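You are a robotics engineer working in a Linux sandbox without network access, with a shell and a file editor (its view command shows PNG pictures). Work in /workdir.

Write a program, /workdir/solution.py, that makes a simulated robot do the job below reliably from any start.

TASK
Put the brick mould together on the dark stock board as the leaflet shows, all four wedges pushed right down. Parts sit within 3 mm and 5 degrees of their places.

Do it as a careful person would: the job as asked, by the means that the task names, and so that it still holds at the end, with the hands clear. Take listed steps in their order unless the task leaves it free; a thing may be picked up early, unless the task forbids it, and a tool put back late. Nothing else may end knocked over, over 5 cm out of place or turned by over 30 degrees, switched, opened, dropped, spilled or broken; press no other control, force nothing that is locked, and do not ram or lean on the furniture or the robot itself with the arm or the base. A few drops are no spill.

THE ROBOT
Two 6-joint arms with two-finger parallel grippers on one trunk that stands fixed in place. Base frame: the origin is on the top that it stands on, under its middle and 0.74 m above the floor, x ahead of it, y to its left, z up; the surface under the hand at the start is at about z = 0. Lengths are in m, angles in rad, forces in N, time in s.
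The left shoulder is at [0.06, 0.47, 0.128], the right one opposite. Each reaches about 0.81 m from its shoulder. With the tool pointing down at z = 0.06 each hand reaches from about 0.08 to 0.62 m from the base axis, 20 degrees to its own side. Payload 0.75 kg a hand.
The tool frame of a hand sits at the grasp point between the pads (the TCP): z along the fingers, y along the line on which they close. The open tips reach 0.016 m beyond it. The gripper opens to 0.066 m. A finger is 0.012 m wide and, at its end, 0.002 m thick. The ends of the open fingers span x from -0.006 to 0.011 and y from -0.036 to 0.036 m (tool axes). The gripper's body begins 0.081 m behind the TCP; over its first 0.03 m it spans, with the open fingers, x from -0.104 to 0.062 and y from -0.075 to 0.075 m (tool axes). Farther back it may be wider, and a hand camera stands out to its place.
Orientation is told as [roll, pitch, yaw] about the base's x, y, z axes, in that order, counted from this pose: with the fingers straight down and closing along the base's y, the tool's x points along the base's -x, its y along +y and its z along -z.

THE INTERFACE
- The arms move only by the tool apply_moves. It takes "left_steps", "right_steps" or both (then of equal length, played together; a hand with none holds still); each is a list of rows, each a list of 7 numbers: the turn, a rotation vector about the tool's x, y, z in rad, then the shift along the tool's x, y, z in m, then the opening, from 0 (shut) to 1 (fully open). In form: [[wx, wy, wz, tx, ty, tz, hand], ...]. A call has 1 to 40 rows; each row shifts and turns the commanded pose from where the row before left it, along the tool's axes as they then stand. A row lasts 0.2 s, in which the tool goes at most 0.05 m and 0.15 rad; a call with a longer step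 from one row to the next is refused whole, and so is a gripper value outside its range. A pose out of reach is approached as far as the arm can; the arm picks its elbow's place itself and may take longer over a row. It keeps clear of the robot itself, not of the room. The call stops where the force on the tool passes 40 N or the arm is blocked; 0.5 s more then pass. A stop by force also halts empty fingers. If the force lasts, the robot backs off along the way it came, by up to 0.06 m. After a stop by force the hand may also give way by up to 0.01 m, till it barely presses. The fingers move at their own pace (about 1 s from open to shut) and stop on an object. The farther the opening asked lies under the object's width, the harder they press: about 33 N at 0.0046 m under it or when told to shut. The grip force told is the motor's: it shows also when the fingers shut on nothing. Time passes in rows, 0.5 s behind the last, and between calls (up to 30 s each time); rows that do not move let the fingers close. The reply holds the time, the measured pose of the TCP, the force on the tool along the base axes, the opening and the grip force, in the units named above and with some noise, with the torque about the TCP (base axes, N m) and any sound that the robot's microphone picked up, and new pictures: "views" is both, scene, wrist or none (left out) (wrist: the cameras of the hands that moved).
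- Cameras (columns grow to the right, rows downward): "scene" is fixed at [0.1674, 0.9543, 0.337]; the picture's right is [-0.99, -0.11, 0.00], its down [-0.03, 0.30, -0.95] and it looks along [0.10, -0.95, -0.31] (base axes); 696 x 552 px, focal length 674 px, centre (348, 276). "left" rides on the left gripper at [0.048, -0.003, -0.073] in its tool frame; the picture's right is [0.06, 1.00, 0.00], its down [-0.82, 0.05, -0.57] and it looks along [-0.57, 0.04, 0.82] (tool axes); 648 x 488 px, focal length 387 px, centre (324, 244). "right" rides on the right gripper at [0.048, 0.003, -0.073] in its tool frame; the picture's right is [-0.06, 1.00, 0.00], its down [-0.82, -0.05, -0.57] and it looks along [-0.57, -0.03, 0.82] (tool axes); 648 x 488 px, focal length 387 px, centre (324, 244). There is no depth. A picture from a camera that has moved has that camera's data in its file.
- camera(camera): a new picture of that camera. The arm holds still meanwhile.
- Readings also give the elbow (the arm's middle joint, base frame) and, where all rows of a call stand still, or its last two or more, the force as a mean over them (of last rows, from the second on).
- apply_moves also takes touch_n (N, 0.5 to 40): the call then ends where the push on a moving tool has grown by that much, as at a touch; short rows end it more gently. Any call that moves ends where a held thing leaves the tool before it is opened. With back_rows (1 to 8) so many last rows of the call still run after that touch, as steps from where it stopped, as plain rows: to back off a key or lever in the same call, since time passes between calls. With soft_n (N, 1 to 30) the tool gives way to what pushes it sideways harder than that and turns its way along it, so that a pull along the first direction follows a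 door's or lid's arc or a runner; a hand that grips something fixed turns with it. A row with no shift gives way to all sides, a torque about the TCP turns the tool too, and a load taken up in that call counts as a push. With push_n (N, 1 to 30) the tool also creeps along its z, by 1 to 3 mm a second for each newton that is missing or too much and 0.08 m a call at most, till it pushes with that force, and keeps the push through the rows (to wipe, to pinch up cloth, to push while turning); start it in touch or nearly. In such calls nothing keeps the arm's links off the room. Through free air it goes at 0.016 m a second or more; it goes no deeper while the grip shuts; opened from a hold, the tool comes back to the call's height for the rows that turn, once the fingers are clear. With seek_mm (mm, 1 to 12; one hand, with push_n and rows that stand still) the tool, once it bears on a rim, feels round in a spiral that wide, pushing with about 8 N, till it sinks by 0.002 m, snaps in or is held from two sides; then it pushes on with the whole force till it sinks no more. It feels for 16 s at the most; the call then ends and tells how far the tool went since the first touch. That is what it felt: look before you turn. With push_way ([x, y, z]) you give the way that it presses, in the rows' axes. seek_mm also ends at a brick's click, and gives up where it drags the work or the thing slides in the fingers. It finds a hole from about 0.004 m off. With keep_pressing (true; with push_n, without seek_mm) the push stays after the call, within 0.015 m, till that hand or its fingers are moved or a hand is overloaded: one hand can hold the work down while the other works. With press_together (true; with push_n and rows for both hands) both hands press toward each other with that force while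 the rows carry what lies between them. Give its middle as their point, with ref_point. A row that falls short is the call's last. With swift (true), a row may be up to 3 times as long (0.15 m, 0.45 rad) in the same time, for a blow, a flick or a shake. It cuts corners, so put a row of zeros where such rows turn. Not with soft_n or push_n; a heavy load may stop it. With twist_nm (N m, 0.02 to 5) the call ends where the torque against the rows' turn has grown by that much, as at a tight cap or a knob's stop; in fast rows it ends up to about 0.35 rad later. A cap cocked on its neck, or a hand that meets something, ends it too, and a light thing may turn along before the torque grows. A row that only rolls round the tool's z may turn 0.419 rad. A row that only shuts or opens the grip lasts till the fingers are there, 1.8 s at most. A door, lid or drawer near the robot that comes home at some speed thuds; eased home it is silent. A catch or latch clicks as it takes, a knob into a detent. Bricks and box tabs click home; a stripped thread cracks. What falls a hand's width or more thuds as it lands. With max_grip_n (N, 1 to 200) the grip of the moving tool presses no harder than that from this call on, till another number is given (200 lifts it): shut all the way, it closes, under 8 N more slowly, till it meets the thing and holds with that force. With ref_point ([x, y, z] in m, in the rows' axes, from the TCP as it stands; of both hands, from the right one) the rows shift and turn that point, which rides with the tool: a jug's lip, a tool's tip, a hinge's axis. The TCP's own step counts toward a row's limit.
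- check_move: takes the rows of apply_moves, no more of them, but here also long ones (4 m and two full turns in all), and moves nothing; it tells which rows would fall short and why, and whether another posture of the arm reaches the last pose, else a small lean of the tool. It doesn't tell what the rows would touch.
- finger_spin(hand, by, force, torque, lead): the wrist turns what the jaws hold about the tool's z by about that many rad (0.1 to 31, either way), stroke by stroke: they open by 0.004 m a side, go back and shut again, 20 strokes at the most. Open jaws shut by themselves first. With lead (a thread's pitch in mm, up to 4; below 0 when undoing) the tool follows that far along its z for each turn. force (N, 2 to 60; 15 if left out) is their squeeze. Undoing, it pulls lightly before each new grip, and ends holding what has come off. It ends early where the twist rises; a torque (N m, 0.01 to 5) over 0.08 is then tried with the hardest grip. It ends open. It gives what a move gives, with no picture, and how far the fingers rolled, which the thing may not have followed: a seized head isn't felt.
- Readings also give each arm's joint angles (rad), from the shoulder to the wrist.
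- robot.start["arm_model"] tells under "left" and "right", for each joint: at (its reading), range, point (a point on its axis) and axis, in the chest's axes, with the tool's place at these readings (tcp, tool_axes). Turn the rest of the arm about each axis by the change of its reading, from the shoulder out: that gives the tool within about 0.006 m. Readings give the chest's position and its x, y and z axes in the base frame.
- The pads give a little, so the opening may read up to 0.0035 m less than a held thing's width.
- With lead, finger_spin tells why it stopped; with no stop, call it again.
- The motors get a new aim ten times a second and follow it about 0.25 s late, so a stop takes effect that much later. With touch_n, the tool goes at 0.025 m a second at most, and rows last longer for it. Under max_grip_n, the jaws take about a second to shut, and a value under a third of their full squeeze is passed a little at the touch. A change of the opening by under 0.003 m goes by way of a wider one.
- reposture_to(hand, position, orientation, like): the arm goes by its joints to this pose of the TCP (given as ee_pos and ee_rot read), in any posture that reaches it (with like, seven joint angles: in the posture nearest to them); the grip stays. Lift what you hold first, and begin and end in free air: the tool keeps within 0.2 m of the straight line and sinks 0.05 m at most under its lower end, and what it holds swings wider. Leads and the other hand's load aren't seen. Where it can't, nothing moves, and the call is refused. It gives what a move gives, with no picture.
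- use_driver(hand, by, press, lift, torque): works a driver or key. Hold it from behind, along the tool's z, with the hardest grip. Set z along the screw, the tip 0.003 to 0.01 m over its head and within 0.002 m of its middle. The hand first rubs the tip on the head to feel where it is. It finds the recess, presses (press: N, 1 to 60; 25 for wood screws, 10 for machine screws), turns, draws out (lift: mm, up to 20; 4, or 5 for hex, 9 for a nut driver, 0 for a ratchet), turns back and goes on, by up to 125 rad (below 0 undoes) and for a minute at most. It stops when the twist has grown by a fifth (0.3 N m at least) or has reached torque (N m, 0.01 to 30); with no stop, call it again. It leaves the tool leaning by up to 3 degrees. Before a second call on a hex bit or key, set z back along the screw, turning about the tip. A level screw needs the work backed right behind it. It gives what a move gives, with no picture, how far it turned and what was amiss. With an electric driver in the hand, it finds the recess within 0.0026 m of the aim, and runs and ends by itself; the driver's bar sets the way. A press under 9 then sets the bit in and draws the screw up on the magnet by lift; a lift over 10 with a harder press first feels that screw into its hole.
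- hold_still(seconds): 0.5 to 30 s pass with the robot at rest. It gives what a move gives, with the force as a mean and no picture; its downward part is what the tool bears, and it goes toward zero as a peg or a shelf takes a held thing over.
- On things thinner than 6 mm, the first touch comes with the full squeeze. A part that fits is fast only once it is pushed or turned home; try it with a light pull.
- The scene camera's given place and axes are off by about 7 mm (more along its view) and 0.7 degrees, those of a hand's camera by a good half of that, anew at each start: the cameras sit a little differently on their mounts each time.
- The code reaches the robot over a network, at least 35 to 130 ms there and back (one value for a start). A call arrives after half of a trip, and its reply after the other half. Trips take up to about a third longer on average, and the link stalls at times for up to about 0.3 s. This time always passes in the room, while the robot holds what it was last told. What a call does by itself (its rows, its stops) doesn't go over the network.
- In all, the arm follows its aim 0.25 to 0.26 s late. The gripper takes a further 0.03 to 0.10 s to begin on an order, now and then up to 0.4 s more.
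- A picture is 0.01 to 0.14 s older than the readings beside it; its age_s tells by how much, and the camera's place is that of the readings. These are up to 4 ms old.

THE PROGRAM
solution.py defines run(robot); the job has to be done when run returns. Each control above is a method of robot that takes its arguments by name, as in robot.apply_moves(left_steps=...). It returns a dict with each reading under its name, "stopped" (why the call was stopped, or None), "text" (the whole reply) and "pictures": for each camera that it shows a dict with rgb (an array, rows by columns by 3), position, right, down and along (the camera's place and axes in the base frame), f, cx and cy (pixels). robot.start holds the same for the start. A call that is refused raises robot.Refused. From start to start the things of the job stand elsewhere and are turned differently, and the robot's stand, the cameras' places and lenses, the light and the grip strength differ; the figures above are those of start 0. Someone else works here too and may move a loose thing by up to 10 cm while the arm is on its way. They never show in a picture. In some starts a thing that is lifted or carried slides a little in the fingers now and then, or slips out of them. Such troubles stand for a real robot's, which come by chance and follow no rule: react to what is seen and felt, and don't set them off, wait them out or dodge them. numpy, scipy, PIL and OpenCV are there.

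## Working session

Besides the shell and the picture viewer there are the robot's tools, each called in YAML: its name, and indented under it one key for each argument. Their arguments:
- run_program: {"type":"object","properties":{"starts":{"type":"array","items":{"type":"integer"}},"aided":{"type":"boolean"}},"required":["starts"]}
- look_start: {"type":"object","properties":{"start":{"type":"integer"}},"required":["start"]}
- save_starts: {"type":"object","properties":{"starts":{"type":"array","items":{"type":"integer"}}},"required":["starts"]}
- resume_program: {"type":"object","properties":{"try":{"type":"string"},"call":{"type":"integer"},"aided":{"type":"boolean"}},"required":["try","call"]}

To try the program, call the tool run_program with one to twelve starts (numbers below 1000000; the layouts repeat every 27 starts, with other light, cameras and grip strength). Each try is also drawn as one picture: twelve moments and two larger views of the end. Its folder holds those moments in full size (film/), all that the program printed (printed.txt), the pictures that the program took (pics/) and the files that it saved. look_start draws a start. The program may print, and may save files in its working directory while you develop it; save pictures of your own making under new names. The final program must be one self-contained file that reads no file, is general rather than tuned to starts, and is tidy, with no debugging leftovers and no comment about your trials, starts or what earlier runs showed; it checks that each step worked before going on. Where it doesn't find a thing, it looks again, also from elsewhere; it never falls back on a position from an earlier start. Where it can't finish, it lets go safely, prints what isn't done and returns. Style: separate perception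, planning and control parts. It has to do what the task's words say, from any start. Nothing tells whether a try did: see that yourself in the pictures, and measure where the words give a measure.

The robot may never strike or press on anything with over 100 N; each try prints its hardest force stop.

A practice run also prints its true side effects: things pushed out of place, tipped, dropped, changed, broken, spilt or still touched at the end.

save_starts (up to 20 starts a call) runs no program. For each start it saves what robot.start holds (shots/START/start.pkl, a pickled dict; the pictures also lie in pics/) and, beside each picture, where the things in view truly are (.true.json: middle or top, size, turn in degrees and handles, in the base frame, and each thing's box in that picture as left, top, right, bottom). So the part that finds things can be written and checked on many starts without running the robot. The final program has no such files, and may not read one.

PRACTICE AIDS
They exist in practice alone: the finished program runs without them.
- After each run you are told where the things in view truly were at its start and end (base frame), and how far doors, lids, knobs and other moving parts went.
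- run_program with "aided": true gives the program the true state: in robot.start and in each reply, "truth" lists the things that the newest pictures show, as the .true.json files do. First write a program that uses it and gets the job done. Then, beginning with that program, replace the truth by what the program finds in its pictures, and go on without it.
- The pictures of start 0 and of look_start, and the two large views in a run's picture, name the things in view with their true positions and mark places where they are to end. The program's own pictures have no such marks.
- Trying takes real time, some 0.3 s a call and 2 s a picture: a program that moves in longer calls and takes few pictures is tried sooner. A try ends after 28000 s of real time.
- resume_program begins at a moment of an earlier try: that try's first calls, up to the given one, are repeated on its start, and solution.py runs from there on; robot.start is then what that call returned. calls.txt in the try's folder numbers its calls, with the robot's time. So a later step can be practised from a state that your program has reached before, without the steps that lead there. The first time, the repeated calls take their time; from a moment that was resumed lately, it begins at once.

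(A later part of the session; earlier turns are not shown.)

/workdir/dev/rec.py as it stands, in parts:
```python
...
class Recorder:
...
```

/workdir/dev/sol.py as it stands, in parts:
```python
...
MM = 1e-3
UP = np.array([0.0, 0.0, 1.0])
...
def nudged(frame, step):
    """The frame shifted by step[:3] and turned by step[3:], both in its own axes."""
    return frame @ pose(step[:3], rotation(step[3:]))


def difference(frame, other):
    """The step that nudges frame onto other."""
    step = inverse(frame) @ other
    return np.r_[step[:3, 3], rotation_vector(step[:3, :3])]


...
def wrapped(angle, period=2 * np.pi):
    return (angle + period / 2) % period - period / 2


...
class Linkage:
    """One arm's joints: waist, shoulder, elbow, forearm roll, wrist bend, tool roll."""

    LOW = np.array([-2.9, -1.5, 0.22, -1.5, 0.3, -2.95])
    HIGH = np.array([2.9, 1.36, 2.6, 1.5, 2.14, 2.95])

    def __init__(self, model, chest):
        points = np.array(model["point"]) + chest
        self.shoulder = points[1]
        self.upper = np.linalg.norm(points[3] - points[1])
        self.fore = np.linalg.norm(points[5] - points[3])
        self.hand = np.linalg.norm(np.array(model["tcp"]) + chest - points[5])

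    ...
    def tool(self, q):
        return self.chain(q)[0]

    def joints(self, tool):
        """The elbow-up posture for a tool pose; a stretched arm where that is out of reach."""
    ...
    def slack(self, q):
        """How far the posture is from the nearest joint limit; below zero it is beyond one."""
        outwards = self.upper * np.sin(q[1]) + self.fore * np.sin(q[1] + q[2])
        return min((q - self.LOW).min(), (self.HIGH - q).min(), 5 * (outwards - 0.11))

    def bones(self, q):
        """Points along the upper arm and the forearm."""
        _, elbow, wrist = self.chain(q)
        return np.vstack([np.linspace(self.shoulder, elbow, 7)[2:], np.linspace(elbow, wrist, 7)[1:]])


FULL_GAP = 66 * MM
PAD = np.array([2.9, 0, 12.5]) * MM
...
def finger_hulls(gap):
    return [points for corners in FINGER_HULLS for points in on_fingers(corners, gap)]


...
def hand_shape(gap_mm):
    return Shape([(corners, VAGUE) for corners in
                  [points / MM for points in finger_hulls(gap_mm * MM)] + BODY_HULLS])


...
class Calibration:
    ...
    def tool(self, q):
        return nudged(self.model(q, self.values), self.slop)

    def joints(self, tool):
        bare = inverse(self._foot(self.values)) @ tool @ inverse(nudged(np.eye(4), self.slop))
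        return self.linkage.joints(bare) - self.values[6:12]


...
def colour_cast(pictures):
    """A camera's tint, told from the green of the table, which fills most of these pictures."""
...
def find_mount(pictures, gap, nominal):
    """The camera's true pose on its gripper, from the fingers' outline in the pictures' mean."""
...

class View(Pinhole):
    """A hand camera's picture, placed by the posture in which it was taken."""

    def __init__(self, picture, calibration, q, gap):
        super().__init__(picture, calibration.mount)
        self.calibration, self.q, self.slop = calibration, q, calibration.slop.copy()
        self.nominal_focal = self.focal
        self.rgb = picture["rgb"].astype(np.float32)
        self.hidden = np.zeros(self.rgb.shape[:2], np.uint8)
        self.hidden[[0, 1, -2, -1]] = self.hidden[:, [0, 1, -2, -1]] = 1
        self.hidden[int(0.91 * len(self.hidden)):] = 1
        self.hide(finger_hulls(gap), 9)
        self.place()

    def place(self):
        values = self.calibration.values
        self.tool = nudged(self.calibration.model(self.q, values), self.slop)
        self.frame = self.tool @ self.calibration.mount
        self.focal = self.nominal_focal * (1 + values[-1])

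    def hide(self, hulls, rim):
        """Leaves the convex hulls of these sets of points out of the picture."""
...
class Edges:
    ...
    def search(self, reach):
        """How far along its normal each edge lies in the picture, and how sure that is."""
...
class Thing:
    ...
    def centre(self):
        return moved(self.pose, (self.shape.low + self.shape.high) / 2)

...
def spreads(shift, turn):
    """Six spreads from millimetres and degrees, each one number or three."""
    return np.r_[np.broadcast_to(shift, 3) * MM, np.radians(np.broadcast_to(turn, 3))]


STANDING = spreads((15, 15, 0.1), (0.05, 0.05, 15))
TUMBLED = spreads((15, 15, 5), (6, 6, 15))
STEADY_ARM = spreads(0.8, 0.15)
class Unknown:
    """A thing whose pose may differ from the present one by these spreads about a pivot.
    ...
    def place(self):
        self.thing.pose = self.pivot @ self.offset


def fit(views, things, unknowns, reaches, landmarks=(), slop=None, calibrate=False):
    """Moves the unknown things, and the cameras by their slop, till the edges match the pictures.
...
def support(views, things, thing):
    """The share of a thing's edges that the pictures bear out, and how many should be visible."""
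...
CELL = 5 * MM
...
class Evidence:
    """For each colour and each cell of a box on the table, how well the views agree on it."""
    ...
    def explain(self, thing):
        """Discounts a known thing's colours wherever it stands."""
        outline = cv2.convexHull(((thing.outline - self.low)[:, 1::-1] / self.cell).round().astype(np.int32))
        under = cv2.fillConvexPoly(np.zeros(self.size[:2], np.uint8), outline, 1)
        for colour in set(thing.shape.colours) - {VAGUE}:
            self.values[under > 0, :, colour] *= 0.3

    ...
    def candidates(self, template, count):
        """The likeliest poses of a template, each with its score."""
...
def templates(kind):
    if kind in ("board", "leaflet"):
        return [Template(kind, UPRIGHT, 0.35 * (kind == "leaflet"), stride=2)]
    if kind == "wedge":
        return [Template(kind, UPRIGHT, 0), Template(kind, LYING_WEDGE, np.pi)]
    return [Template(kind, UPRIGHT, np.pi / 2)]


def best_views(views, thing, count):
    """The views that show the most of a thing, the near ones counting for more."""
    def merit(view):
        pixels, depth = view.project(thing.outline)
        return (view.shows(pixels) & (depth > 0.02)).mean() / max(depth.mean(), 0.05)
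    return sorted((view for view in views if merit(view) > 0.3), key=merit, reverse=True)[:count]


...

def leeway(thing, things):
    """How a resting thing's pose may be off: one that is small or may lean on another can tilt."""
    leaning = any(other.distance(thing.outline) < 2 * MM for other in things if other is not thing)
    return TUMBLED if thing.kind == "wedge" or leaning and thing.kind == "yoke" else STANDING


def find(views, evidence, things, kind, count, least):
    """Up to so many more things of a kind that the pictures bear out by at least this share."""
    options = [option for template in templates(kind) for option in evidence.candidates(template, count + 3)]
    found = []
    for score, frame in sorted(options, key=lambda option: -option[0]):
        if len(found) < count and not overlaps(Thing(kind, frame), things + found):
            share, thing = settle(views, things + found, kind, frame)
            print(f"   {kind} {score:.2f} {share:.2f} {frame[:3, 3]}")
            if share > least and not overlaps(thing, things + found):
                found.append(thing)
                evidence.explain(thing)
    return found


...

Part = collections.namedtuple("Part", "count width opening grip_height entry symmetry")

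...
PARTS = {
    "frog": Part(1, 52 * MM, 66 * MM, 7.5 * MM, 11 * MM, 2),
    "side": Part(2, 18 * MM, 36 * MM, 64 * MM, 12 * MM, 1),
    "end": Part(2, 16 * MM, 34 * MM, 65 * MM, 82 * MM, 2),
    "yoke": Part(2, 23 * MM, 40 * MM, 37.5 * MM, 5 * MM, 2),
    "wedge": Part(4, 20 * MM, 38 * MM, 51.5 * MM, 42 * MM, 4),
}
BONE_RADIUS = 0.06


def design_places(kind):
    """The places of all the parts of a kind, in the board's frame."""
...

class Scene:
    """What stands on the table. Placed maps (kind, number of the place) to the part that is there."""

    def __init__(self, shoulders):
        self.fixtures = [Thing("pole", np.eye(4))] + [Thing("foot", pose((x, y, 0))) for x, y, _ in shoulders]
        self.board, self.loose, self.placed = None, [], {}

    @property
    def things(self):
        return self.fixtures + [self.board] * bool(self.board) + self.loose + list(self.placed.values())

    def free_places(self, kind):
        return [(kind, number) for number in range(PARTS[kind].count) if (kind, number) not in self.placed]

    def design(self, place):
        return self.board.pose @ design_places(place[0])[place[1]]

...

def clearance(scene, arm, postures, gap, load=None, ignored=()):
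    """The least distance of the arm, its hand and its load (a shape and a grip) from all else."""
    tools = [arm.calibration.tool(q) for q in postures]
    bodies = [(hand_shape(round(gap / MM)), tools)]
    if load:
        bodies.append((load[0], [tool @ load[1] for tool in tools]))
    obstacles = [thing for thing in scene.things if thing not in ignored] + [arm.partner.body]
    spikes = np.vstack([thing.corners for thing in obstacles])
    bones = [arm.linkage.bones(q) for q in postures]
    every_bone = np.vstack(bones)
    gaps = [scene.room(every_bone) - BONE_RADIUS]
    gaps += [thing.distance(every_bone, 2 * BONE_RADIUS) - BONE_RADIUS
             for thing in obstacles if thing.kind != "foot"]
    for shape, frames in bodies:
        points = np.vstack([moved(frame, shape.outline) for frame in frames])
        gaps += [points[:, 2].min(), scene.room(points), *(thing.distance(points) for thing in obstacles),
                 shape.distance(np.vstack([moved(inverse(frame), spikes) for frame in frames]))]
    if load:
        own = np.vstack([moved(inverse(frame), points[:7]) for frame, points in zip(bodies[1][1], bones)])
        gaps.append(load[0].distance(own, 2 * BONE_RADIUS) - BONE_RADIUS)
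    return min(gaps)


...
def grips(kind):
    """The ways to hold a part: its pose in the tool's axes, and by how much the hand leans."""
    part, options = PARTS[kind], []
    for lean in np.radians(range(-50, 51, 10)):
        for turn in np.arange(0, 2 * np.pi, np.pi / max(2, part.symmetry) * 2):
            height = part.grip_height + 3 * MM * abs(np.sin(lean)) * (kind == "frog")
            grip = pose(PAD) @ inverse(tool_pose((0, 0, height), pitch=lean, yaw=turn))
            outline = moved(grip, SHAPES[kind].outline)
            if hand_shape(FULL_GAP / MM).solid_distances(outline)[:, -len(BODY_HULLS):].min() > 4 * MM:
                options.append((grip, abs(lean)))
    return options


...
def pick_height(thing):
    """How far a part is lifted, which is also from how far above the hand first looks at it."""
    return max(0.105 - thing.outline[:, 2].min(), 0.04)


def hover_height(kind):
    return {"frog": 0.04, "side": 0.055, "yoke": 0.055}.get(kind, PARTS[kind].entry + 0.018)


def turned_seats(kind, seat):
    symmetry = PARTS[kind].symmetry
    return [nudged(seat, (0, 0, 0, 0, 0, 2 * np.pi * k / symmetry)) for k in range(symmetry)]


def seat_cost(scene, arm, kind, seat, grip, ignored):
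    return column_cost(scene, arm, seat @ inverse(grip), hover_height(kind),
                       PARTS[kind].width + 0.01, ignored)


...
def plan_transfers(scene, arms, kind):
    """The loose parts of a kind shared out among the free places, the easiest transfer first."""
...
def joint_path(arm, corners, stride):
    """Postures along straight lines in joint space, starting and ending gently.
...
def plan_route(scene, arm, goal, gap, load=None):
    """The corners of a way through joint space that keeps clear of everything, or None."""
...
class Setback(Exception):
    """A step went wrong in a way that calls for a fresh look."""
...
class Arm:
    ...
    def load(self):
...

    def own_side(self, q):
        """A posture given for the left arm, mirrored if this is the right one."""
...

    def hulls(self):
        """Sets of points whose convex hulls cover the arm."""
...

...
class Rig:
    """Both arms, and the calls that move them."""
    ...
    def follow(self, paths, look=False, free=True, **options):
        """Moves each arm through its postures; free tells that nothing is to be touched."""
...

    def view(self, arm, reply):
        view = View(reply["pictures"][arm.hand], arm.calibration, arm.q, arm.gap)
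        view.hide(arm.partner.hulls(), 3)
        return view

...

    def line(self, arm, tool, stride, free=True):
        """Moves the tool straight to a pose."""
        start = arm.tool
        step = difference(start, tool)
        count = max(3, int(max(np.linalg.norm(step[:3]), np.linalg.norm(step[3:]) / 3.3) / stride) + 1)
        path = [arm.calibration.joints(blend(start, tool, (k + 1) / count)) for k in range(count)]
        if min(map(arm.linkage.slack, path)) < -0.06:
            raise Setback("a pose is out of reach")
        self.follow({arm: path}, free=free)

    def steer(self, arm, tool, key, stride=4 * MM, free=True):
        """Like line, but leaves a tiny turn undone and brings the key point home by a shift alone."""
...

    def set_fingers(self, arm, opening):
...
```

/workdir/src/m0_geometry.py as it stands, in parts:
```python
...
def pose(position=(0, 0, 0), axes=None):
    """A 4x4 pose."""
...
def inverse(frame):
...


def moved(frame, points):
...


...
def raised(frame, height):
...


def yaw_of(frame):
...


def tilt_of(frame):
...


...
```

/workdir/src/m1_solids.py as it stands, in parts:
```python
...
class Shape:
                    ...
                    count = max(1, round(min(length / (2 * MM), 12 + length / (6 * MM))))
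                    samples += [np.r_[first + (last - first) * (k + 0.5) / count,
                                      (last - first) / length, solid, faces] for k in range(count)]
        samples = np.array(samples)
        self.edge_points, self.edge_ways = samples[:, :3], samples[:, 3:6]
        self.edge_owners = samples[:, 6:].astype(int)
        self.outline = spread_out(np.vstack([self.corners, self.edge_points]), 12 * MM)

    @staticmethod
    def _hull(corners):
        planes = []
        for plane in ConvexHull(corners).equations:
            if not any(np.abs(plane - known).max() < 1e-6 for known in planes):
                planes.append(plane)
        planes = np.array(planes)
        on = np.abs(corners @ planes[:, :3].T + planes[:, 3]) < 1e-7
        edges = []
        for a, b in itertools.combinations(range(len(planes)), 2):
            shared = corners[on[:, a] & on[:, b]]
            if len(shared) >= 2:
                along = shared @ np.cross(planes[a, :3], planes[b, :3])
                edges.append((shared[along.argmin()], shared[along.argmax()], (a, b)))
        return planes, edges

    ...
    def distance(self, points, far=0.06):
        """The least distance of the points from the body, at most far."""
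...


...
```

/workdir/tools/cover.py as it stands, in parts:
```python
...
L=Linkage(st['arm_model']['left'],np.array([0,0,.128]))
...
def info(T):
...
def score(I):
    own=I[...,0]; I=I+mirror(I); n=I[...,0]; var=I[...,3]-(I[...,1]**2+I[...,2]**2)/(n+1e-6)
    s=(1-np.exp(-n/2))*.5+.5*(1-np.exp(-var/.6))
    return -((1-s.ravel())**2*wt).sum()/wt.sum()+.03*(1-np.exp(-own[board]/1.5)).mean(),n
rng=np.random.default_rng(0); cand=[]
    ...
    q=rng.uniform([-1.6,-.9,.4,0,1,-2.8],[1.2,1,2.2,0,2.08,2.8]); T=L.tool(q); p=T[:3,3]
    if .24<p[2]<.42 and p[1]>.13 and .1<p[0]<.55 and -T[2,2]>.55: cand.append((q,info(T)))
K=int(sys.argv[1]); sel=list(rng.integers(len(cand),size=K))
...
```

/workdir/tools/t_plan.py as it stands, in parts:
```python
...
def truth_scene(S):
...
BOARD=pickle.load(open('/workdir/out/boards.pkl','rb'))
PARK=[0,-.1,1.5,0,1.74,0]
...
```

```bash
cd /workdir/tools; export OMP_NUM_THREADS=1 OPENBLAS_NUM_THREADS=1; python3 - <<'EOF'
from t_plan import *
BOARD[6]=(.38,-.03); BOARD[10]=(.38,.07); pickle.dump(BOARD,open('/workdir/out/boards.pkl','wb'))
def why(sc,a,tool,h,gap,ign):
    P=[a.calibration.joints(raised(tool,x)) for x in (0,.007,h/2,h)]; sl=[a.linkage.slack(q) for q in P]
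    if min(sl)<.03: q=P[int(np.argmin(sl))]; return f'slack{min(sl):.2f}@{np.argmin(sl)}j{np.argmin(np.minimum(q-a.linkage.LOW,a.linkage.HIGH-q))}'
    return f'c{clearance(sc,a,P[:1],gap,ignored=ign)*1e3:.0f}/{clearance(sc,a,P[1:],gap,ignored=ign)*1e3:.0f}'
for S,kind,pick in ((6,'frog',0),(15,'frog',0),(21,'side',0),(16,'side',0),(16,'yoke',1),(20,'wedge',None)):
    rig,sc=truth_scene(S); sc.board=Thing('board',pose((*BOARD[S],0)))
    for a in rig.arms: a.q=a.own_side(PARK)
    ths=[t for t in sc.loose if t.kind==kind]
    th=[t for t in ths if tilt_of(t.pose)>1][0] if pick is None else sorted(ths,key=lambda t:-t.centre[1])[pick]
    if kind=='wedge': sc.loose=[t for t in sc.loose if t.kind in('wedge','holder','leaflet')]
    print(S,kind,th.centre,np.degrees(yaw_of(th.pose)).round(),[(t.kind,t.centre[:2].round(2).tolist()) for t in sc.loose if t is not th and t.distance(th.outline)<.05])
    for a in rig.arms:
        if abs(th.centre[1]-a.linkage.shoulder[1])>.62: continue
        print(' ',a.hand,'pick',[(round(np.degrees(l)),why(sc,a,th.pose@inverse(g),pick_height(th),PARTS[kind].opening,[th])) for g,l in grips(kind) if kind!='wedge' or l>.6])
        if kind=='side': print(' ',a.hand,'place',[(round(np.degrees(l)),why(sc,a,sc.design(('side',1))@inverse(g),hover_height(kind),.028,[th])) for g,l in grips(kind)])
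print(rig.arms[0].linkage.upper,rig.arms[0].linkage.fore,rig.arms[0].linkage.hand, rig.robot.start['arm_model']['left']['range'])
EOF
```

```text
6 frog [0.197 0.004 0.01 ] -70.0 []
  left pick [(50, 'slack-1.36@0j3'), (50, 'slack-0.49@3j4'), (40, 'slack-0.23@0j4'), (40, 'slack-0.37@3j4'), (30, 'c7/14'), (30, 'slack-0.24@3j4'), (20, 'c7/14'), (20, 'slack-0.14@0j5'), (10, 'c5/12'), (10, 'slack-0.14@0j5'), (0, 'c4/11'), (0, 'slack-0.13@1j5'), (10, 'c3/10'), (10, 'slack-0.12@3j5'), (20, 'c3/10'), (20, 'slack-0.10@3j5'), (30, 'slack-0.23@3j4'), (30, 'slack-0.07@3j5'), (40, 'slack-0.36@3j4'), (40, 'slack-0.24@0j4'), (50, 'slack-0.49@3j4'), (50, 'slack-1.38@0j3')]
  right pick [(50, 'slack-0.34@3j4'), (50, 'slack0.02@0j3'), (40, 'slack-0.25@3j4'), (40, 'c7/12'), (30, 'slack-0.11@3j2'), (30, 'c7/14'), (20, 'c7/14'), (20, 'c7/14'), (10, 'c5/12'), (10, 'c5/12'), (0, 'c4/11'), (0, 'c4/11'), (10, 'c3/10'), (10, 'c3/10'), (20, 'c3/10'), (20, 'c3/9'), (30, 'c-3/3'), (30, 'slack-0.22@3j2'), (40, 'c-20/-13'), (40, 'slack-0.25@3j4'), (50, 'slack0.00@0j3'), (50, 'slack-0.34@3j4')]
15 frog [0.218 0.003 0.01 ] -89.0 []
  left pick [(50, 'slack-0.52@0j3'), (50, 'slack-0.45@3j4'), (40, 'slack-0.01@0j4'), (40, 'slack-0.34@3j4'), (30, 'c-8/-5'), (30, 'slack-0.22@3j2'), (20, 'c-7/-6'), (20, 'c-8/-6'), (10, 'c-5/-8'), (10, 'c-9/-8'), (0, 'c-4/-9'), (0, 'c-9/-9'), (10, 'c-4/-9'), (10, 'c-9/-9'), (20, 'c-5/-10'), (20, 'c-8/-10'), (30, 'slack-0.22@2j2'), (30, 'c-7/-10'), (40, 'slack-0.33@3j4'), (40, 'slack-0.01@0j4'), (50, 'slack-0.45@3j4'), (50, 'slack-0.55@0j3')]
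  right pick [(50, 'slack-0.44@3j4'), (50, 'slack-0.43@0j3'), (40, 'slack-0.33@3j4'), (40, 'slack0.02@0j4'), (30, 'slack-0.22@2j2'), (30, 'c-8/-5'), (20, 'c-7/-6'), (20, 'c-8/-6'), (10, 'c-5/-8'), (10, 'c-9/-8'), (0, 'c-4/-9'), (0, 'c-9/-9'), (10, 'c-4/-9'), (10, 'c-9/-9'), (20, 'c-5/-10'), (20, 'c-8/-10'), (30, 'c-15/-13'), (30, 'slack-0.22@1j2'), (40, 'slack0.02@0j4'), (40, 'slack-0.32@3j4'), (50, 'slack-0.46@0j3'), (50, 'slack-0.44@3j4')]
21 side [0.366 0.094 0.041] -177.0 [('end', [0.21, 0.17]), ('wedge', [0.32, 0.16]), ('holder', [0.46, 0.2])]
  left pick [(30, 'slack0.01@3j4'), (30, 'c15/18'), (20, 'c16/21'), (20, 'c20/19'), (10, 'c24/30'), (10, 'c27/31'), (0, 'c23/28'), (0, 'c27/22'), (10, 'c34/36'), (10, 'c18/22'), (20, 'c33/35'), (20, 'c32/33'), (30, 'c10/17'), (30, 'slack-0.01@3j4')]
  left place [(30, 'c34/38'), (30, 'slack-0.22@0j2'), (20, 'slack-0.22@0j2'), (20, 'slack-0.22@0j2'), (10, 'slack-0.22@0j2'), (10, 'slack-0.22@0j2'), (0, 'slack-0.22@0j2'), (0, 'slack-0.22@0j2'), (10, 'slack-0.22@0j2'), (10, 'slack-0.22@0j2'), (20, 'slack-0.22@0j2'), (20, 'slack-0.22@1j2'), (30, 'slack-0.22@0j2'), (30, 'c38/43')]
  right pick [(30, 'slack-0.22@0j2'), (30, 'slack-0.22@0j2'), (20, 'slack-0.22@0j2'), (20, 'slack-0.22@0j2'), (10, 'slack-0.22@0j2'), (10, 'slack-0.22@0j2'), (0, 'slack-0.22@0j2'), (0, 'slack-0.22@0j2'), (10, 'slack-0.22@0j2'), (10, 'slack-0.22@0j2'), (20, 'slack-0.22@0j2'), (20, 'slack-0.22@0j2'), (30, 'slack-0.22@2j2'), (30, 'slack-0.22@0j2')]
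  right place [(30, 'c34/38'), (30, 'c34/38'), (20, 'c25/25'), (20, 'c25/25'), (10, 'c30/35'), (10, 'c30/35'), (0, 'c44/55'), (0, 'c44/55'), (10, 'c44/49'), (10, 'c44/49'), (20, 'c40/45'), (20, 'c40/45'), (30, 'c38/43'), (30, 'c38/43')]
16 side [0.405 0.103 0.041] 179.0 [('wedge', [0.51, 0.16]), ('holder', [0.46, 0.2])]
  left pick [(30, 'slack-0.22@2j2'), (30, 'c15/19'), (20, 'slack-0.11@3j2'), (20, 'c20/20'), (10, 'c19/23'), (10, 'c23/18'), (0, 'c19/24'), (0, 'c15/18'), (10, 'c27/27'), (10, 'c23/28'), (20, 'c28/28'), (20, 'slack-0.22@3j2'), (30, 'c10/17'), (30, 'slack-0.22@2j2')]
  left place [(30, 'c34/38'), (30, 'slack-0.22@0j2'), (20, 'slack-0.22@0j2'), (20, 'slack-0.22@0j2'), (10, 'slack-0.22@0j2'), (10, 'slack-0.22@0j2'), (0, 'slack-0.22@0j2'), (0, 'slack-0.22@0j2'), (10, 'slack-0.22@0j2'), (10, 'slack-0.22@0j2'), (20, 'slack-0.22@0j2'), (20, 'slack-0.22@2j2'), (30, 'slack-0.22@0j2'), (30, 'c38/43')]
  right pick [(30, 'slack-0.22@0j2'), (30, 'slack-0.22@0j2'), (20, 'slack-0.22@0j2'), (20, 'slack-0.22@0j2'), (10, 'slack-0.22@0j2'), (10, 'slack-0.22@0j2'), (0, 'slack-0.22@0j2'), (0, 'slack-0.22@0j2'), (10, 'slack-0.22@0j2'), (10, 'slack-0.22@0j2'), (20, 'slack-0.22@0j2'), (20, 'slack-0.22@0j2'), (30, 'slack-0.22@0j2'), (30, 'slack-0.22@0j2')]
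  right place [(30, 'c34/38'), (30, 'c25/24'), (20, 'c25/25'), (20, 'c25/25'), (10, 'c30/35'), (10, 'c30/35'), (0, 'c44/55'), (0, 'c44/55'), (10, 'c44/49'), (10, 'c44/49'), (20, 'c40/45'), (20, 'c40/45'), (30, 'c38/43'), (30, 'c38/43')]
16 yoke [ 0.466 -0.254  0.022] 58.0 [('side', [0.38, -0.38])]
  right pick [(50, 'slack-0.06@0j3'), (50, 'slack-0.44@3j4'), (40, 'c-6/-3'), (40, 'slack-0.34@3j4'), (30, 'c5/8'), (30, 'slack0.01@3j4'), (20, 'c6/11'), (20, 'c8/13'), (10, 'c5/11'), (10, 'c9/13'), (0, 'c5/10'), (0, 'c8/13'), (10, 'c5/9'), (10, 'c8/12'), (20, 'c5/9'), (20, 'c7/11'), (30, 'slack-0.01@3j4'), (30, 'c-5/-5'), (40, 'slack-0.34@3j4'), (40, 'c-8/-5'), (50, 'slack-0.43@3j4'), (50, 'slack-0.09@0j3')]
20 wedge [ 0.315 -0.343  0.008] -155.0 []
  right pick [(50, 'slack-0.18@0j4'), (50, 'c-60/-53'), (50, 'slack-1.30@3j3'), (50, 'c-60/-53'), (40, 'slack-1.43@0j3'), (40, 'slack-0.01@0j3'), (40, 'slack-1.33@3j3'), (40, 'slack-0.07@0j3'), (40, 'slack-1.35@3j3'), (40, 'slack-0.07@0j3'), (40, 'slack-1.41@0j3'), (40, 'slack-0.01@0j3'), (50, 'slack-1.33@3j3'), (50, 'c-66/-59'), (50, 'slack-0.17@0j4'), (50, 'c-66/-59')]
0.30592950168298577 0.29999003316777045 0.1997191528121427 [[-3.05433, 3.05433], [-1.81514, 1.22173], [0.0, 0.0], [0.03491, 3.10669], [-3.05433, 3.05433], [-1.8326, 2.19911], [-3.05433, 3.05433]]
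```

```bash
cd /workdir; export OMP_NUM_THREADS=1 OPENBLAS_NUM_THREADS=1; python3 - <<'EOF'
s=open('tools/cover.py').read()
s=s.replace("    if .24<p[2]<.42 and p[1]>.13 and .1<p[0]<.55 and -T[2,2]>.55: cand.append((q,info(T)))",
"""    if .24<p[2]<.42 and p[1]>.13 and .1<p[0]<.55 and -T[2,2]>.55 and L.slack(q)>.05:
        H=moved(T,hand_shape(66).corners)
        if H[:,1].min()>.04 and H[:,1].max()<.6 and H[:,0].max()<.66 and L.bones(q)[:,1].max()<.54 and H[:,2].min()>.22 and H[H[:,0]>.58,2].min(initial=1)>.3: cand.append((q,info(T)))""")
s=s.replace("+.03*(1-np.exp(-own[board]/1.5)).mean()","+.06*(1-np.exp(-own[board]/2)).mean()")
s+='''
Q=Q[list(best)]
for a,b in zip(Q,Q[1:]):
    H=np.vstack([moved(L.tool(q),hand_shape(66).corners) for q in np.linspace(a,b,12)]); print(H.min(0).round(2),H.max(0).round(2))
'''
open('tools/cover.py','w').write(s)
EOF
python3 tools/cover.py 7
```

```text
0.001070134817905695
0.009586457605982951
0.008890710974000758
0.008890710974000758
[-1.02, 0.02, 0.95, 0.0, 2.02, 0.5] [0.21 0.23 0.41]
[-0.77, 0.28, 0.8, 0.0, 1.51, 1.77] [0.39 0.15 0.39]
[0.1, 0.09, 0.89, 0.0, 1.93, 2.51] [0.38 0.5  0.41]
[-0.26, 0.1, 0.84, 0.0, 2.08, 1.19] [0.35 0.39 0.41]
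[0.19, -0.38, 1.62, 0.0, 2.06, 0.25] [0.2  0.5  0.31]
[-0.47, -0.48, 1.69, 0.0, 1.99, -1.02] [0.17 0.41 0.31]
[-0.07, 0.55, 0.42, 0.0, 2.0, -2.46] [0.5  0.44 0.36]
1111121111122212222122112212222122211111211111
1112222112333322223322222233222233332112222111
1222222313333322244432222344422233333132222221
1112333333333333443333333333443333333333332111
1133333434334433333333333333333344334343333311
1333334444443422433334334333342243444444333331
2333344444445222443444334443442225444444433332
2333444443455422445544334455442245543444443332
2233444443554453455555555555543544553444443322
2234444443554455655555555555565544553444444322
2234444433444554666644664466664554443344444322
2334444434445554666555665556664555444344444332
3334434334345545665555555555665455434334344333
3334333334344543444445555444443454434333334333
3334333334455643344445445444433465544333334333
3332332234454444343444444443434444544322332333
2332300000444444233344444433324444440000032332
2433000000044443333333443333333444400000003342
2220000000033333333333223333333333300000000222
2220000000001233332222002222333321000000000222
1220000000001122122220000222212211000000000221
0110000000011111122200000022211111100000000110
0000000000011111111200000021111111100000000000
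[0.11 0.06 0.36] [0.44 0.32 0.63]
[0.17 0.06 0.36] [0.49 0.6  0.62]
[0.19 0.26 0.38] [0.46 0.6  0.62]
[0.13 0.26 0.3 ] [0.44 0.58 0.62]
[0.08 0.31 0.29] [0.36 0.58 0.52]
[0.08 0.3  0.29] [0.58 0.59 0.59]
```

```bash
cd /workdir; export OMP_NUM_THREADS=1 OPENBLAS_NUM_THREADS=1; python3 - <<'EOF'
s=open('src/m3d_find.py').read()
a=s.index("def leeway("); b=s.index("def find(")
s=s[:a]+'''def leeway(thing, things):
    """How a resting thing's pose may be off. Wedges and yokes may lean on their neighbours."""
    leaning = thing.kind in ("wedge", "yoke") and any(
        other.distance(thing.outline) < 3 * MM for other in things if other is not thing)
    return TUMBLED if leaning or tilt_of(thing.pose) > 0.02 else STANDING


'''+s[b:]
s=s.replace('''            print(f"   {kind} {score:.2f} {share:.2f} {frame[:3, 3]}")\n''','''            if share < 0.6: print(f"   cand {kind} {score:.2f} {share:.2f} {frame[:3, 3].round(3)}")  #DEV\n''')
s=s.replace("for score, frame in sorted(","for score, frame in sorted(")
open('src/m3d_find.py','w').write(s)
s=open('src/m4_plan.py').read()
a=s.index("Part = collections"); b=s.index("def clearance(")
scene=s[a:b].replace("BONE_RADIUS = 0.06\n","")
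s=s[:a]+"BONE_RADIUS = 0.06\n\n\n"+s[b:]
s=s.replace("for lean in np.radians(range(-50, 51, 10)):","for lean in np.radians([k for k in range(-80, 81, 5) if k % 10 == 0 or 20 < abs(k) < 50]):")
open('src/m4_plan.py','w').write(s)
a=scene.index("class Scene:")
open('src/m1b_parts.py','w').write(scene[:a])
open('src/m3e_scene.py','w').write(scene[a:].replace('''        self.board, self.loose, self.placed = None, [], {}
''','''        self.board, self.leaflets, self.loose, self.placed = None, [], [], {}
''').replace('''        return self.fixtures + [self.board] * bool(self.board) + self.loose + list(self.placed.values())
''','''        return self.fixtures + [self.board] * bool(self.board) + self.leaflets + self.movables

    @property
    def movables(self):
        return self.loose + list(self.placed.values())

    def missing(self, kind):
        return STOCK[kind] - sum(thing.kind == kind for thing in self.movables)
''').replace("class Scene:",'''STOCK = {"side": 2, "end": 2, "holder": 2, "yoke": 2, "frog": 1, "wedge": 4}
BOLTED = spreads((30, 30, 0.1), 0.01)
UNTOUCHED = spreads((1.5, 1.5, 0.1), (0.05, 0.05, 1))
GUIDED = spreads((0.7, 0.7, 0.2), (0.5, 0.5, 0.4))
GRIPPED = spreads((3, 0.4, 3), (1.5, 4, 1))
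LET_GO = spreads(2.5, 2.5)
MOVED_ARM = spreads(1.5, 0.35)


class Scene:''').rstrip('\n')+'''


def find_board(views, scene):
    """Finds the board and calibrates the arms on it. Tells whether both cameras bear it out."""
    evidence = Evidence(views, (0.1, -0.45), (0.6, 0.45, 0.04), 2 * CELL)
    calibrations = list(dict.fromkeys(view.calibration for view in views))
    for _, frame in evidence.candidates(templates("board")[0], 3):
        board = Thing("board", frame)
        for calibration in calibrations:
            calibration.values[:] = 0
        for view in views:
            view.slop[:] = 0
            view.place()
        groups = [best_views([view for view in views if view.calibration is calibration], board, 4)
                  for calibration in calibrations]
        if all(groups):
            fit(sum(groups, []), [board], [Unknown(board, BOLTED)], (40, 30, 20, 14, 8, 5, 3),
                slop=STEADY_ARM, calibrate=True)
            for view in views:
                view.place()
            print("board", board.pose[:2, 3].round(4), [round(support(group, [board], board)[0], 2) for group in groups])  #DEV
            if all(support(group, [board], board)[0] > 0.5 for group in groups):
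                scene.board = board
                return True
    return False


def find_leaflet(views, scene):
    evidence = Evidence(views, (0.42, -0.55), (0.86, 0.55, 0.27), 2 * CELL)
    scene.leaflets = find(views, evidence, scene.fixtures + [scene.board], "leaflet", 1, 0.08) or scene.leaflets


def find_missing(views, scene, low, high, least):
    """Looks for whatever is missing between two corners of the table."""
    if any(map(scene.missing, STOCK)):
        evidence = Evidence(views, low, (*high, 0.085))
        for thing in scene.things:
            evidence.explain(thing)
        for kind in filter(scene.missing, STOCK):
            scene.loose += find(views, evidence, scene.things, kind, scene.missing(kind), least)


def take_stock(views, scene):
    """Brings the scene and the arms' calibration in line with views of the whole table."""
    find_leaflet(views, scene)
    for least, reaches in ((0.25, (8, 5, 3)), (0.5, (3, 2))):
        scene.loose = [thing for thing in scene.loose
                       if support(best_views(views, thing, 6), scene.things, thing)[0] > least]
        find_missing(views, scene, (-0.02, -0.72), (0.72, 0.72), least)
        unknowns = ([Unknown(thing, leeway(thing, scene.things)) for thing in scene.loose]
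                    + [Unknown(thing, GUIDED) for thing in scene.placed.values()])
        fit(views, scene.things, unknowns + [Unknown(scene.board, BOLTED)] * (not scene.placed), reaches,
            [scene.board] * bool(scene.placed), STEADY_ARM, calibrate=True)


def register(view, scene, slop, reaches, focus, spread, carried=False):
    """Fits one view: the camera to all that it shows, and the thing in focus with more leeway."""
    others = [thing for thing in scene.movables if thing is not focus and best_views([view], thing, 1)]
    unknowns = [Unknown(thing, UNTOUCHED if thing in scene.loose else GUIDED) for thing in others]
    fit([view], scene.things, unknowns + [Unknown(focus, spread, view if carried else None)], reaches,
        [scene.board], slop)
    view.calibration.slop = view.slop
    return support([view], scene.things, focus)[0]


def strays(view, scene):
    """The loose things that ought to be in plain view but are not."""
    shares = {thing: support([view], scene.things, thing) for thing in scene.loose}
    return [thing for thing, (share, count) in shares.items() if count > 20 and share < 0.25]
''')
s=open('src/m2a_linkage.py').read()
s=s.replace("LOW = np.array([-2.9, -1.5, 0.22, -1.5, 0.3, -2.95])","LOW = np.array([-2.9, -1.5, 0.22, -1.6, 0.3, -3.0])").replace("HIGH = np.array([2.9, 1.36, 2.6, 1.5, 2.14, 2.95])","HIGH = np.array([2.9, 1.36, 2.6, 1.6, 2.17, 3.0])")
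open('src/m2a_linkage.py','w').write(s)
s=open('src/m5_control.py').read()
a=s.index("    def view(self, arm, reply):"); b=s.index("    def line(")
s=s[:a]+'''    @staticmethod
    def shot(arm, reply):
        return Shot(arm.calibration, reply["pictures"][arm.hand], arm.q, arm.gap, arm.partner.hulls())

    def look(self, arm):
        return View(self.shot(arm, self.follow({arm: []}, look=True, free=False)))

'''+s[b:]
open('src/m5_control.py','w').write(s)
s=open('src/m3b_view.py').read()
s=s.replace('''class View(Pinhole):
    """A hand camera's picture, placed by the posture in which it was taken."""

    def __init__(self, picture, calibration, q, gap):
        super().__init__(picture, calibration.mount)
        self.calibration, self.q, self.slop = calibration, q, calibration.slop.copy()
        self.nominal_focal = self.focal
        self.rgb = picture["rgb"].astype(np.float32)
''','''Shot = collections.namedtuple("Shot", "calibration picture q gap other_arm")


class View(Pinhole):
    """A hand camera's picture, placed by the posture in which it was taken."""

    def __init__(self, shot):
        super().__init__(shot.picture, shot.calibration.mount)
        self.calibration, self.q, self.slop = shot.calibration, shot.q, shot.calibration.slop.copy()
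        self.nominal_focal = self.focal
        self.rgb = shot.picture["rgb"].astype(np.float32)
''').replace('''        self.hide(finger_hulls(gap), 9)
        self.place()
''','''        self.hide(finger_hulls(shot.gap), 9)
        self.place()
        self.hide(shot.other_arm, 3)
''')
open('src/m3b_view.py','w').write(s)
EOF
mv src/m1_solids.py src/m1a_solids.py
cat > src/m6_job.py <<'EOF'
# ======================================================================================
# The job
# ======================================================================================

# Postures of the left arm; the right one mirrors them. Together they see the whole table.
SURVEY = [(-1.02, 0.02, 0.95, 0, 2.02, 0.5), (-0.77, 0.28, 0.8, 0, 1.51, 1.77), (0.1, 0.09, 0.89, 0, 1.93, 2.51),
          (-0.26, 0.1, 0.84, 0, 2.08, 1.19), (0.19, -0.38, 1.62, 0, 2.06, 0.25),
          (-0.47, -0.48, 1.69, 0, 1.99, -1.02), (-0.07, 0.55, 0.42, 0, 2.0, -2.46)]
PARKED = (0, -0.25, 1.5, 0, 1.89, 0)
BRISK, CAREFUL, SLOW, CREEPING = 0.03, 0.02, 0.01, 0.003


class Job:
    def __init__(self, robot):
        self.rig = Rig(robot)
        self.arms = self.rig.arms
        self.scene = Scene([arm.linkage.shoulder for arm in self.arms])

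    def survey(self):
        """Both arms picture the whole table, and the scene is brought up to date."""
        shots = []
        for arm in self.arms:
            arm.opening = FULL_GAP
            arm.calibration.slop = np.zeros(6)
        for posture in SURVEY:
            paths = {arm: joint_path(arm, [arm.q, arm.own_side(posture)], 0.04) for arm in self.arms}
            reply = self.rig.follow(paths, look=True)
            shots += [self.rig.shot(arm, reply) for arm in self.arms]
        self.rig.follow({arm: joint_path(arm, [arm.q, arm.own_side(PARKED)], 0.04) for arm in self.arms})
        if not self.scene.board:
            for arm in self.arms:
                calibration = arm.calibration
                pictures = [shot.picture for shot in shots if shot.calibration is calibration]
                calibration.mount = find_mount(pictures, arm.gap, calibration.mount)
                calibration.colour_cast = colour_cast(pictures)
        views = [View(shot) for shot in shots]
        if not self.scene.board and not find_board(views, self.scene):
            raise Setback("the board is not to be seen")
        take_stock(views, self.scene)
        DEV.surveyed(self, views)  #DEV

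    def travel(self, arm, goal):
        """Takes the arm to a posture by a way that keeps clear of everything."""
        corners = plan_route(self.scene, arm, goal, max(arm.gap, arm.opening), arm.load)
        if corners is None:
            raise Setback("no clear way was found")
        self.rig.follow({arm: joint_path(arm, corners, CAREFUL if arm.held else BRISK)})
        if not arm.held:
            arm.calibration.slop = np.zeros(6)

    def park(self, arm):
        if np.abs(arm.q - arm.own_side(PARKED)).max() > 0.1:
            self.travel(arm, arm.own_side(PARKED))

    def sight(self, arm, thing, slop, reaches):
        """Measures a loose thing from where the arm is, and notices what has been moved."""
        view, before = self.rig.look(arm), thing.pose
        share = register(view, self.scene, slop, reaches, thing, leeway(thing, self.scene.things))
        lost = set(strays(view, self.scene)) | ({thing} if share < 0.5 else set())
        DEV.saw(self, "sight", arm, view, thing, before, share)  #DEV
        if lost:
            self.scene.loose = [other for other in self.scene.loose if other not in lost]
            find_missing([view], self.scene, before[:2, 3] - 0.25, before[:2, 3] + 0.25, 0.6)
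            raise Setback("something has been moved")

    def sight_held(self, arm, slop, reaches):
        """Measures how the part sits in the fingers, and where the hand is."""
        view, before = self.rig.look(arm), arm.held.pose
        share = register(view, self.scene, slop, reaches, arm.held, GRIPPED, carried=True)
        DEV.saw(self, "held", arm, view, arm.held, before, share)  #DEV
        if share < 0.4:
            raise Setback("the part in the hand is not to be seen")
        arm.grip = inverse(arm.tool) @ arm.held.pose

    def pick(self, arm, thing, grip):
        part = PARTS[thing.kind]

        def above(height):
            return raised(thing.pose @ inverse(grip), height)

        self.park(arm.partner)
        arm.opening = part.opening
        self.travel(arm, arm.calibration.joints(above(pick_height(thing))))
        self.sight(arm, thing, MOVED_ARM, (12, 8, 4, 3))
        tips_clear = thing.corners[:, 2].max() - moved(above(0), PAD)[2] + 0.02
        self.rig.line(arm, above(tips_clear), SLOW)
        self.sight(arm, thing, STEADY_ARM, (8, 4, 3))
        for height in (10 * MM, 4 * MM, 0):
            self.rig.steer(arm, above(height), PAD, 5 * MM)
            if arm.tool[2, 3] - above(height)[2, 3] > 5 * MM:
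                raise Setback("the fingers met something on the way down")
        print("   grasp miss", (difference(arm.tool, above(0)) * 1e3).round(1))  #DEV
        self.rig.set_fingers(arm, 0)
        print("   gap", arm.gap)  #DEV
        if not -5 * MM < arm.gap - part.width < 2 * MM:
            raise Setback(f"the fingers did not close on the {thing.kind}")
        arm.held, arm.grip = thing, between_pads(inverse(arm.tool) @ thing.pose, grip)
        self.rig.line(arm, raised(arm.tool, pick_height(thing)), SLOW)
        self.sight_held(arm, MOVED_ARM, (12, 8, 4, 3))

    def align(self, arm, seat, entry):
        """Brings the held part over its seat in short downward steps, which friction upsets least."""
        key = moved(arm.grip, arm.held.shape.low * UP)
        for attempt in range(3):
            if attempt:
                self.rig.line(arm, raised(seat @ inverse(arm.grip), entry + 22 * MM), SLOW)
            for height in (13, 10, 7, 4):
                self.rig.steer(arm, raised(seat @ inverse(arm.grip), entry + height * MM), key)
                miss = sideways_miss(arm.held, seat)
                print(f"   align {attempt} {height} miss {miss * 1e3:.1f} dz {(arm.held.pose[2, 3] - seat[2, 3] - entry) * 1e3 - height:.1f}")  #DEV
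                if height < 10 and miss < 0.8 * MM + 0.2 * MM * attempt:
                    return

    def lower(self, arm, seat, entry):
        """Lets the held part down into its seat. Tells whether it got there."""
        key = moved(arm.grip, arm.held.shape.low * UP)
        for height in [*np.arange(entry - 7 * MM, 6 * MM, -0.02), -3 * MM]:
            self.rig.steer(arm, raised(seat @ inverse(arm.grip), height), key, CREEPING, free=False)
            left = arm.held.pose[2, 3] - seat[2, 3]
            print(f"   lower {height * 1e3:.0f} at {left * 1e3:.1f} miss {sideways_miss(arm.held, seat) * 1e3:.1f}", DEV.force(arm))  #DEV
            if left > max(height + 4 * MM, 2 * MM):
                return False
        return True

    def let_go(self, arm, rise):
        thing = arm.held
        self.rig.line(arm, arm.tool, SLOW, free=False)
        arm.held = None
        self.rig.set_fingers(arm, min(FULL_GAP, PARTS[thing.kind].width + 0.014))
        self.rig.line(arm, raised(arm.tool, rise), SLOW)

    def put(self, arm, place):
        thing = arm.held
        kind, entry = thing.kind, PARTS[thing.kind].entry
        seat = min(turned_seats(kind, self.scene.seat(place)),
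                   key=lambda turned: seat_cost(self.scene, arm, kind, turned, arm.grip, [thing]))
        self.travel(arm, arm.calibration.joints(raised(seat @ inverse(arm.grip), hover_height(kind))))
        self.sight_held(arm, MOVED_ARM, (12, 8, 4, 3))
        for _ in range(4):
            seat = nearest_seat(kind, self.scene.seat(place), thing.pose)
            self.rig.line(arm, raised(seat @ inverse(arm.grip), entry + 17 * MM), SLOW)
            self.sight_held(arm, STEADY_ARM, (6, 4, 3))
            seat = nearest_seat(kind, self.scene.seat(place), thing.pose)
            self.align(arm, seat, entry)
            if self.lower(arm, seat, entry):
                break
        else:
            raise Setback(f"the {kind} will not go in")
        self.let_go(arm, 0.07)
        thing.pose = seat
        view = self.rig.look(arm)
        share = register(view, self.scene, MOVED_ARM, (8, 4, 3), thing, LET_GO)
        DEV.saw(self, "placed", arm, view, thing, seat, share)  #DEV
        if share < 0.4 or sideways_miss(thing, seat) > 4 * MM:
            raise Setback(f"the {kind} is not in its place")
        self.scene.loose.remove(thing)
        self.scene.placed[place] = thing

    def run(self):
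        self.survey()
        for kind in PARTS:
            while self.scene.free_places(kind):
                plan = plan_transfers(self.scene, self.arms, kind)[0]
                print(f"{kind} {plan.arm.hand} {plan.place} lean {np.degrees(np.pi - tilt_of(plan.grip)):.0f} cost {plan.cost:.1f} t {DEV.time()}")  #DEV
                self.pick(plan.arm, plan.thing, plan.grip)
                self.put(plan.arm, plan.place)
        for arm in self.arms:
            self.park(arm)


def run(robot):
    robot = DEV.wrap(robot)  #DEV
    try:
        Job(robot).run()
    except Setback as setback:
        print("Not done:", setback)
EOF
cat >> src/m4_plan.py <<'EOF'


def between_pads(measured, planned):
    """A grip as the closing pads leave it: of its departure from the plan, the part in their plane."""
    slip = difference(pose(PAD), measured @ inverse(planned) @ pose(PAD))
    return nudged(pose(PAD), slip * (1, 0, 1, 0, 1, 0)) @ pose(-PAD) @ planned


def nearest_seat(kind, seat, frame):
    return min(turned_seats(kind, seat), key=lambda turned: abs(wrapped(yaw_of(turned) - yaw_of(frame))))


def sideways_miss(thing, seat):
    """How far the lower corners of a part are from lying over their places."""
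    lower = thing.shape.corners[thing.shape.corners[:, 2] < 5 * MM]
    return np.linalg.norm((moved(thing.pose, lower) - moved(seat, lower))[:, :2], axis=1).max()
EOF
cat > tools/build.py <<'EOF'
import glob,sys,re
src='\n\n'.join(open(f).read().rstrip('\n')+'\n' for f in sorted(glob.glob('/workdir/src/m*.py')))
open('/workdir/dev/sol.py','w').write(src+'\n\nimport devhooks as DEV\n')
final=''.join(l for l in src.splitlines(True) if not l.rstrip().endswith('#DEV'))
open('/workdir/dev/final.py','w').write(final)
if 'final' in sys.argv: open('/workdir/solution.py','w').write(final)
if 'dev' in sys.argv: open('/workdir/solution.py','w').write(src+'\n\nimport sys; sys.path.insert(0,"/workdir/dev"); import devhooks as DEV; DEV.S=sys.modules.get(__name__) or type("M",(),{})(); DEV.G=globals()\n')
print(final.count('\n'),'lines')
EOF
cat > dev/devhooks.py <<'EOF'
import numpy as np,cv2,pickle,os,time as _t
from rec import Recorder
np.set_printoptions(precision=3,suppress=True,linewidth=200)
G=None; last={}; N=[0,0]; OUT='.'; DRAW=True
def g():
    if G is not None: return G
    import sol; return vars(sol)
class Spy(Recorder):
    def __getattr__(s,n):
        f=Recorder.__getattr__(s,n)
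        def call(**k):
            r=f(**k); N[0]+=1; last.update({a:b for a,b in r.items() if a!='pictures'})
            if r.get('stopped'): print('   STOP',N[0],r['stopped'])
            return r
        return call
class Replay:
    class Refused(Exception): pass
    def __init__(s,log): s.log=[x for x in log if x[0]!='note']; s.start=s.log[0][2]; s.i=0
    def __getattr__(s,n):
        def call(**k):
            s.i+=1
            if s.i>=len(s.log): raise SystemExit('log ends')
            r=s.log[s.i][2]; N[0]+=1; last.update({a:b for a,b in r.items() if a!='pictures'})
            if r.get('stopped'): print('   STOP',N[0],r['stopped'])
            return r
        return call
def wrap(robot):
    N[:]=0,0; last.clear()
    return robot if isinstance(robot,Replay) else Spy(robot)
def time(): return f"{last.get('t',0):.0f} call {N[0]} cpu {_t.process_time():.0f}"
def force(arm): return np.array(last[arm.hand+'_ft_force'])
def draw(v,things,sc=1,wanted=None):
    im=np.clip(v.rgb[:,:,::-1]*np.where(v.hidden[...,None],.6,1),0,255).astype(np.uint8)
    im=cv2.resize(im,None,fx=sc,fy=sc,interpolation=cv2.INTER_CUBIC if sc>1 else cv2.INTER_AREA).copy()
    if things:
        e=g()['Edges'](v,things,wanted or things); off,w=e.search(3)
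        for u,o,ww in zip(e.pixels,off,w):
            cv2.circle(im,tuple(((u+.5)*sc*4-2).round().astype(int)),3,(0,255,0) if ww>.1 and abs(o)<1.2 else (0,255,255) if ww>.1 else (255,0,255),-1,cv2.LINE_AA,2)
    return im
def surveyed(job,views):
    S=g(); sc=job.scene
    print('survey',time(),{k:sc.missing(k) for k in S['STOCK'] if sc.missing(k)},'leaflet',[t.pose[:2,3] for t in sc.leaflets],'board',sc.board.pose[:2,3])
    print('  ',' '.join(f"{t.kind}({t.centre[0]:.3f},{t.centre[1]:.3f},{t.centre[2]:.3f})" for t in sc.loose))
    if DRAW:
        ims=[draw(v,sc.things,.6) for v in views]; ims+=[ims[0]*0]*(-len(ims)%4)
        cv2.imwrite(f'{OUT}/v{N[0]:03d}_survey.jpg',np.vstack([np.hstack(ims[i:i+4]) for i in range(0,len(ims),4)]))
def saw(job,tag,arm,view,thing,before,share):
    S=g(); d=S['difference'](before,thing.pose)*1e3
    print(f"   {tag} #{N[0]} {share:.2f} moved {d.round(1)} slop {(view.slop*1e3).round(1)}"+(f" grip {(S['difference'](S['inverse'](arm.grip)@S['pose'](S['PAD']),S['inverse'](thing.pose)@view.tool@S['pose'](S['PAD']))*1e3).round(1)}" if tag=='held' else ''))
    if DRAW:
        im=draw(view,job.scene.things); cv2.putText(im,f'{N[0]} {tag} {thing.kind} {share:.2f}',(5,478),0,.7,(255,255,255),2); cv2.imwrite(f'{OUT}/v{N[0]:03d}_{tag}.jpg',im)
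EOF
cat > tools/replay.py <<'EOF'
import sys,os; sys.path.insert(0,'/workdir/dev')
import sol,devhooks as DEV
from rec import load
DEV.OUT='/workdir/out/replay'; os.makedirs(DEV.OUT,exist_ok=True); os.system('rm -f /workdir/out/replay/*')
sol.run(DEV.Replay(load(sys.argv[1])))
EOF
cat > tools/show.py <<'EOF'
import sys,glob,cv2,numpy as np
d=sys.argv[1]; fs=[glob.glob(f'{d}/v{int(n):03d}_*.jpg')[0] for n in sys.argv[2:] if n.isdigit()] or [f for f in sorted(glob.glob(d+'/v*.jpg')) if 'survey' not in f]
n=2 if len(fs)<=4 else 3 if len(fs)<=9 else 4 if len(fs)<=16 else 6
ims=[cv2.imread(f) for f in fs]
if len(ims)>1:
    sc=min(1,1400/n/648); ims=[cv2.resize(i,(int(648*sc),int(488*sc)),interpolation=cv2.INTER_AREA) for i in ims]; ims+=[ims[0]*0]*(-len(ims)%n)
    ims=[np.vstack([np.hstack(ims[i:i+n]) for i in range(0,len(ims),n)])]
cv2.imwrite('/workdir/out/a.png',ims[0])
EOF
python3 tools/build.py dev; python3 -c "import solution"
```

```text
1479 lines
```

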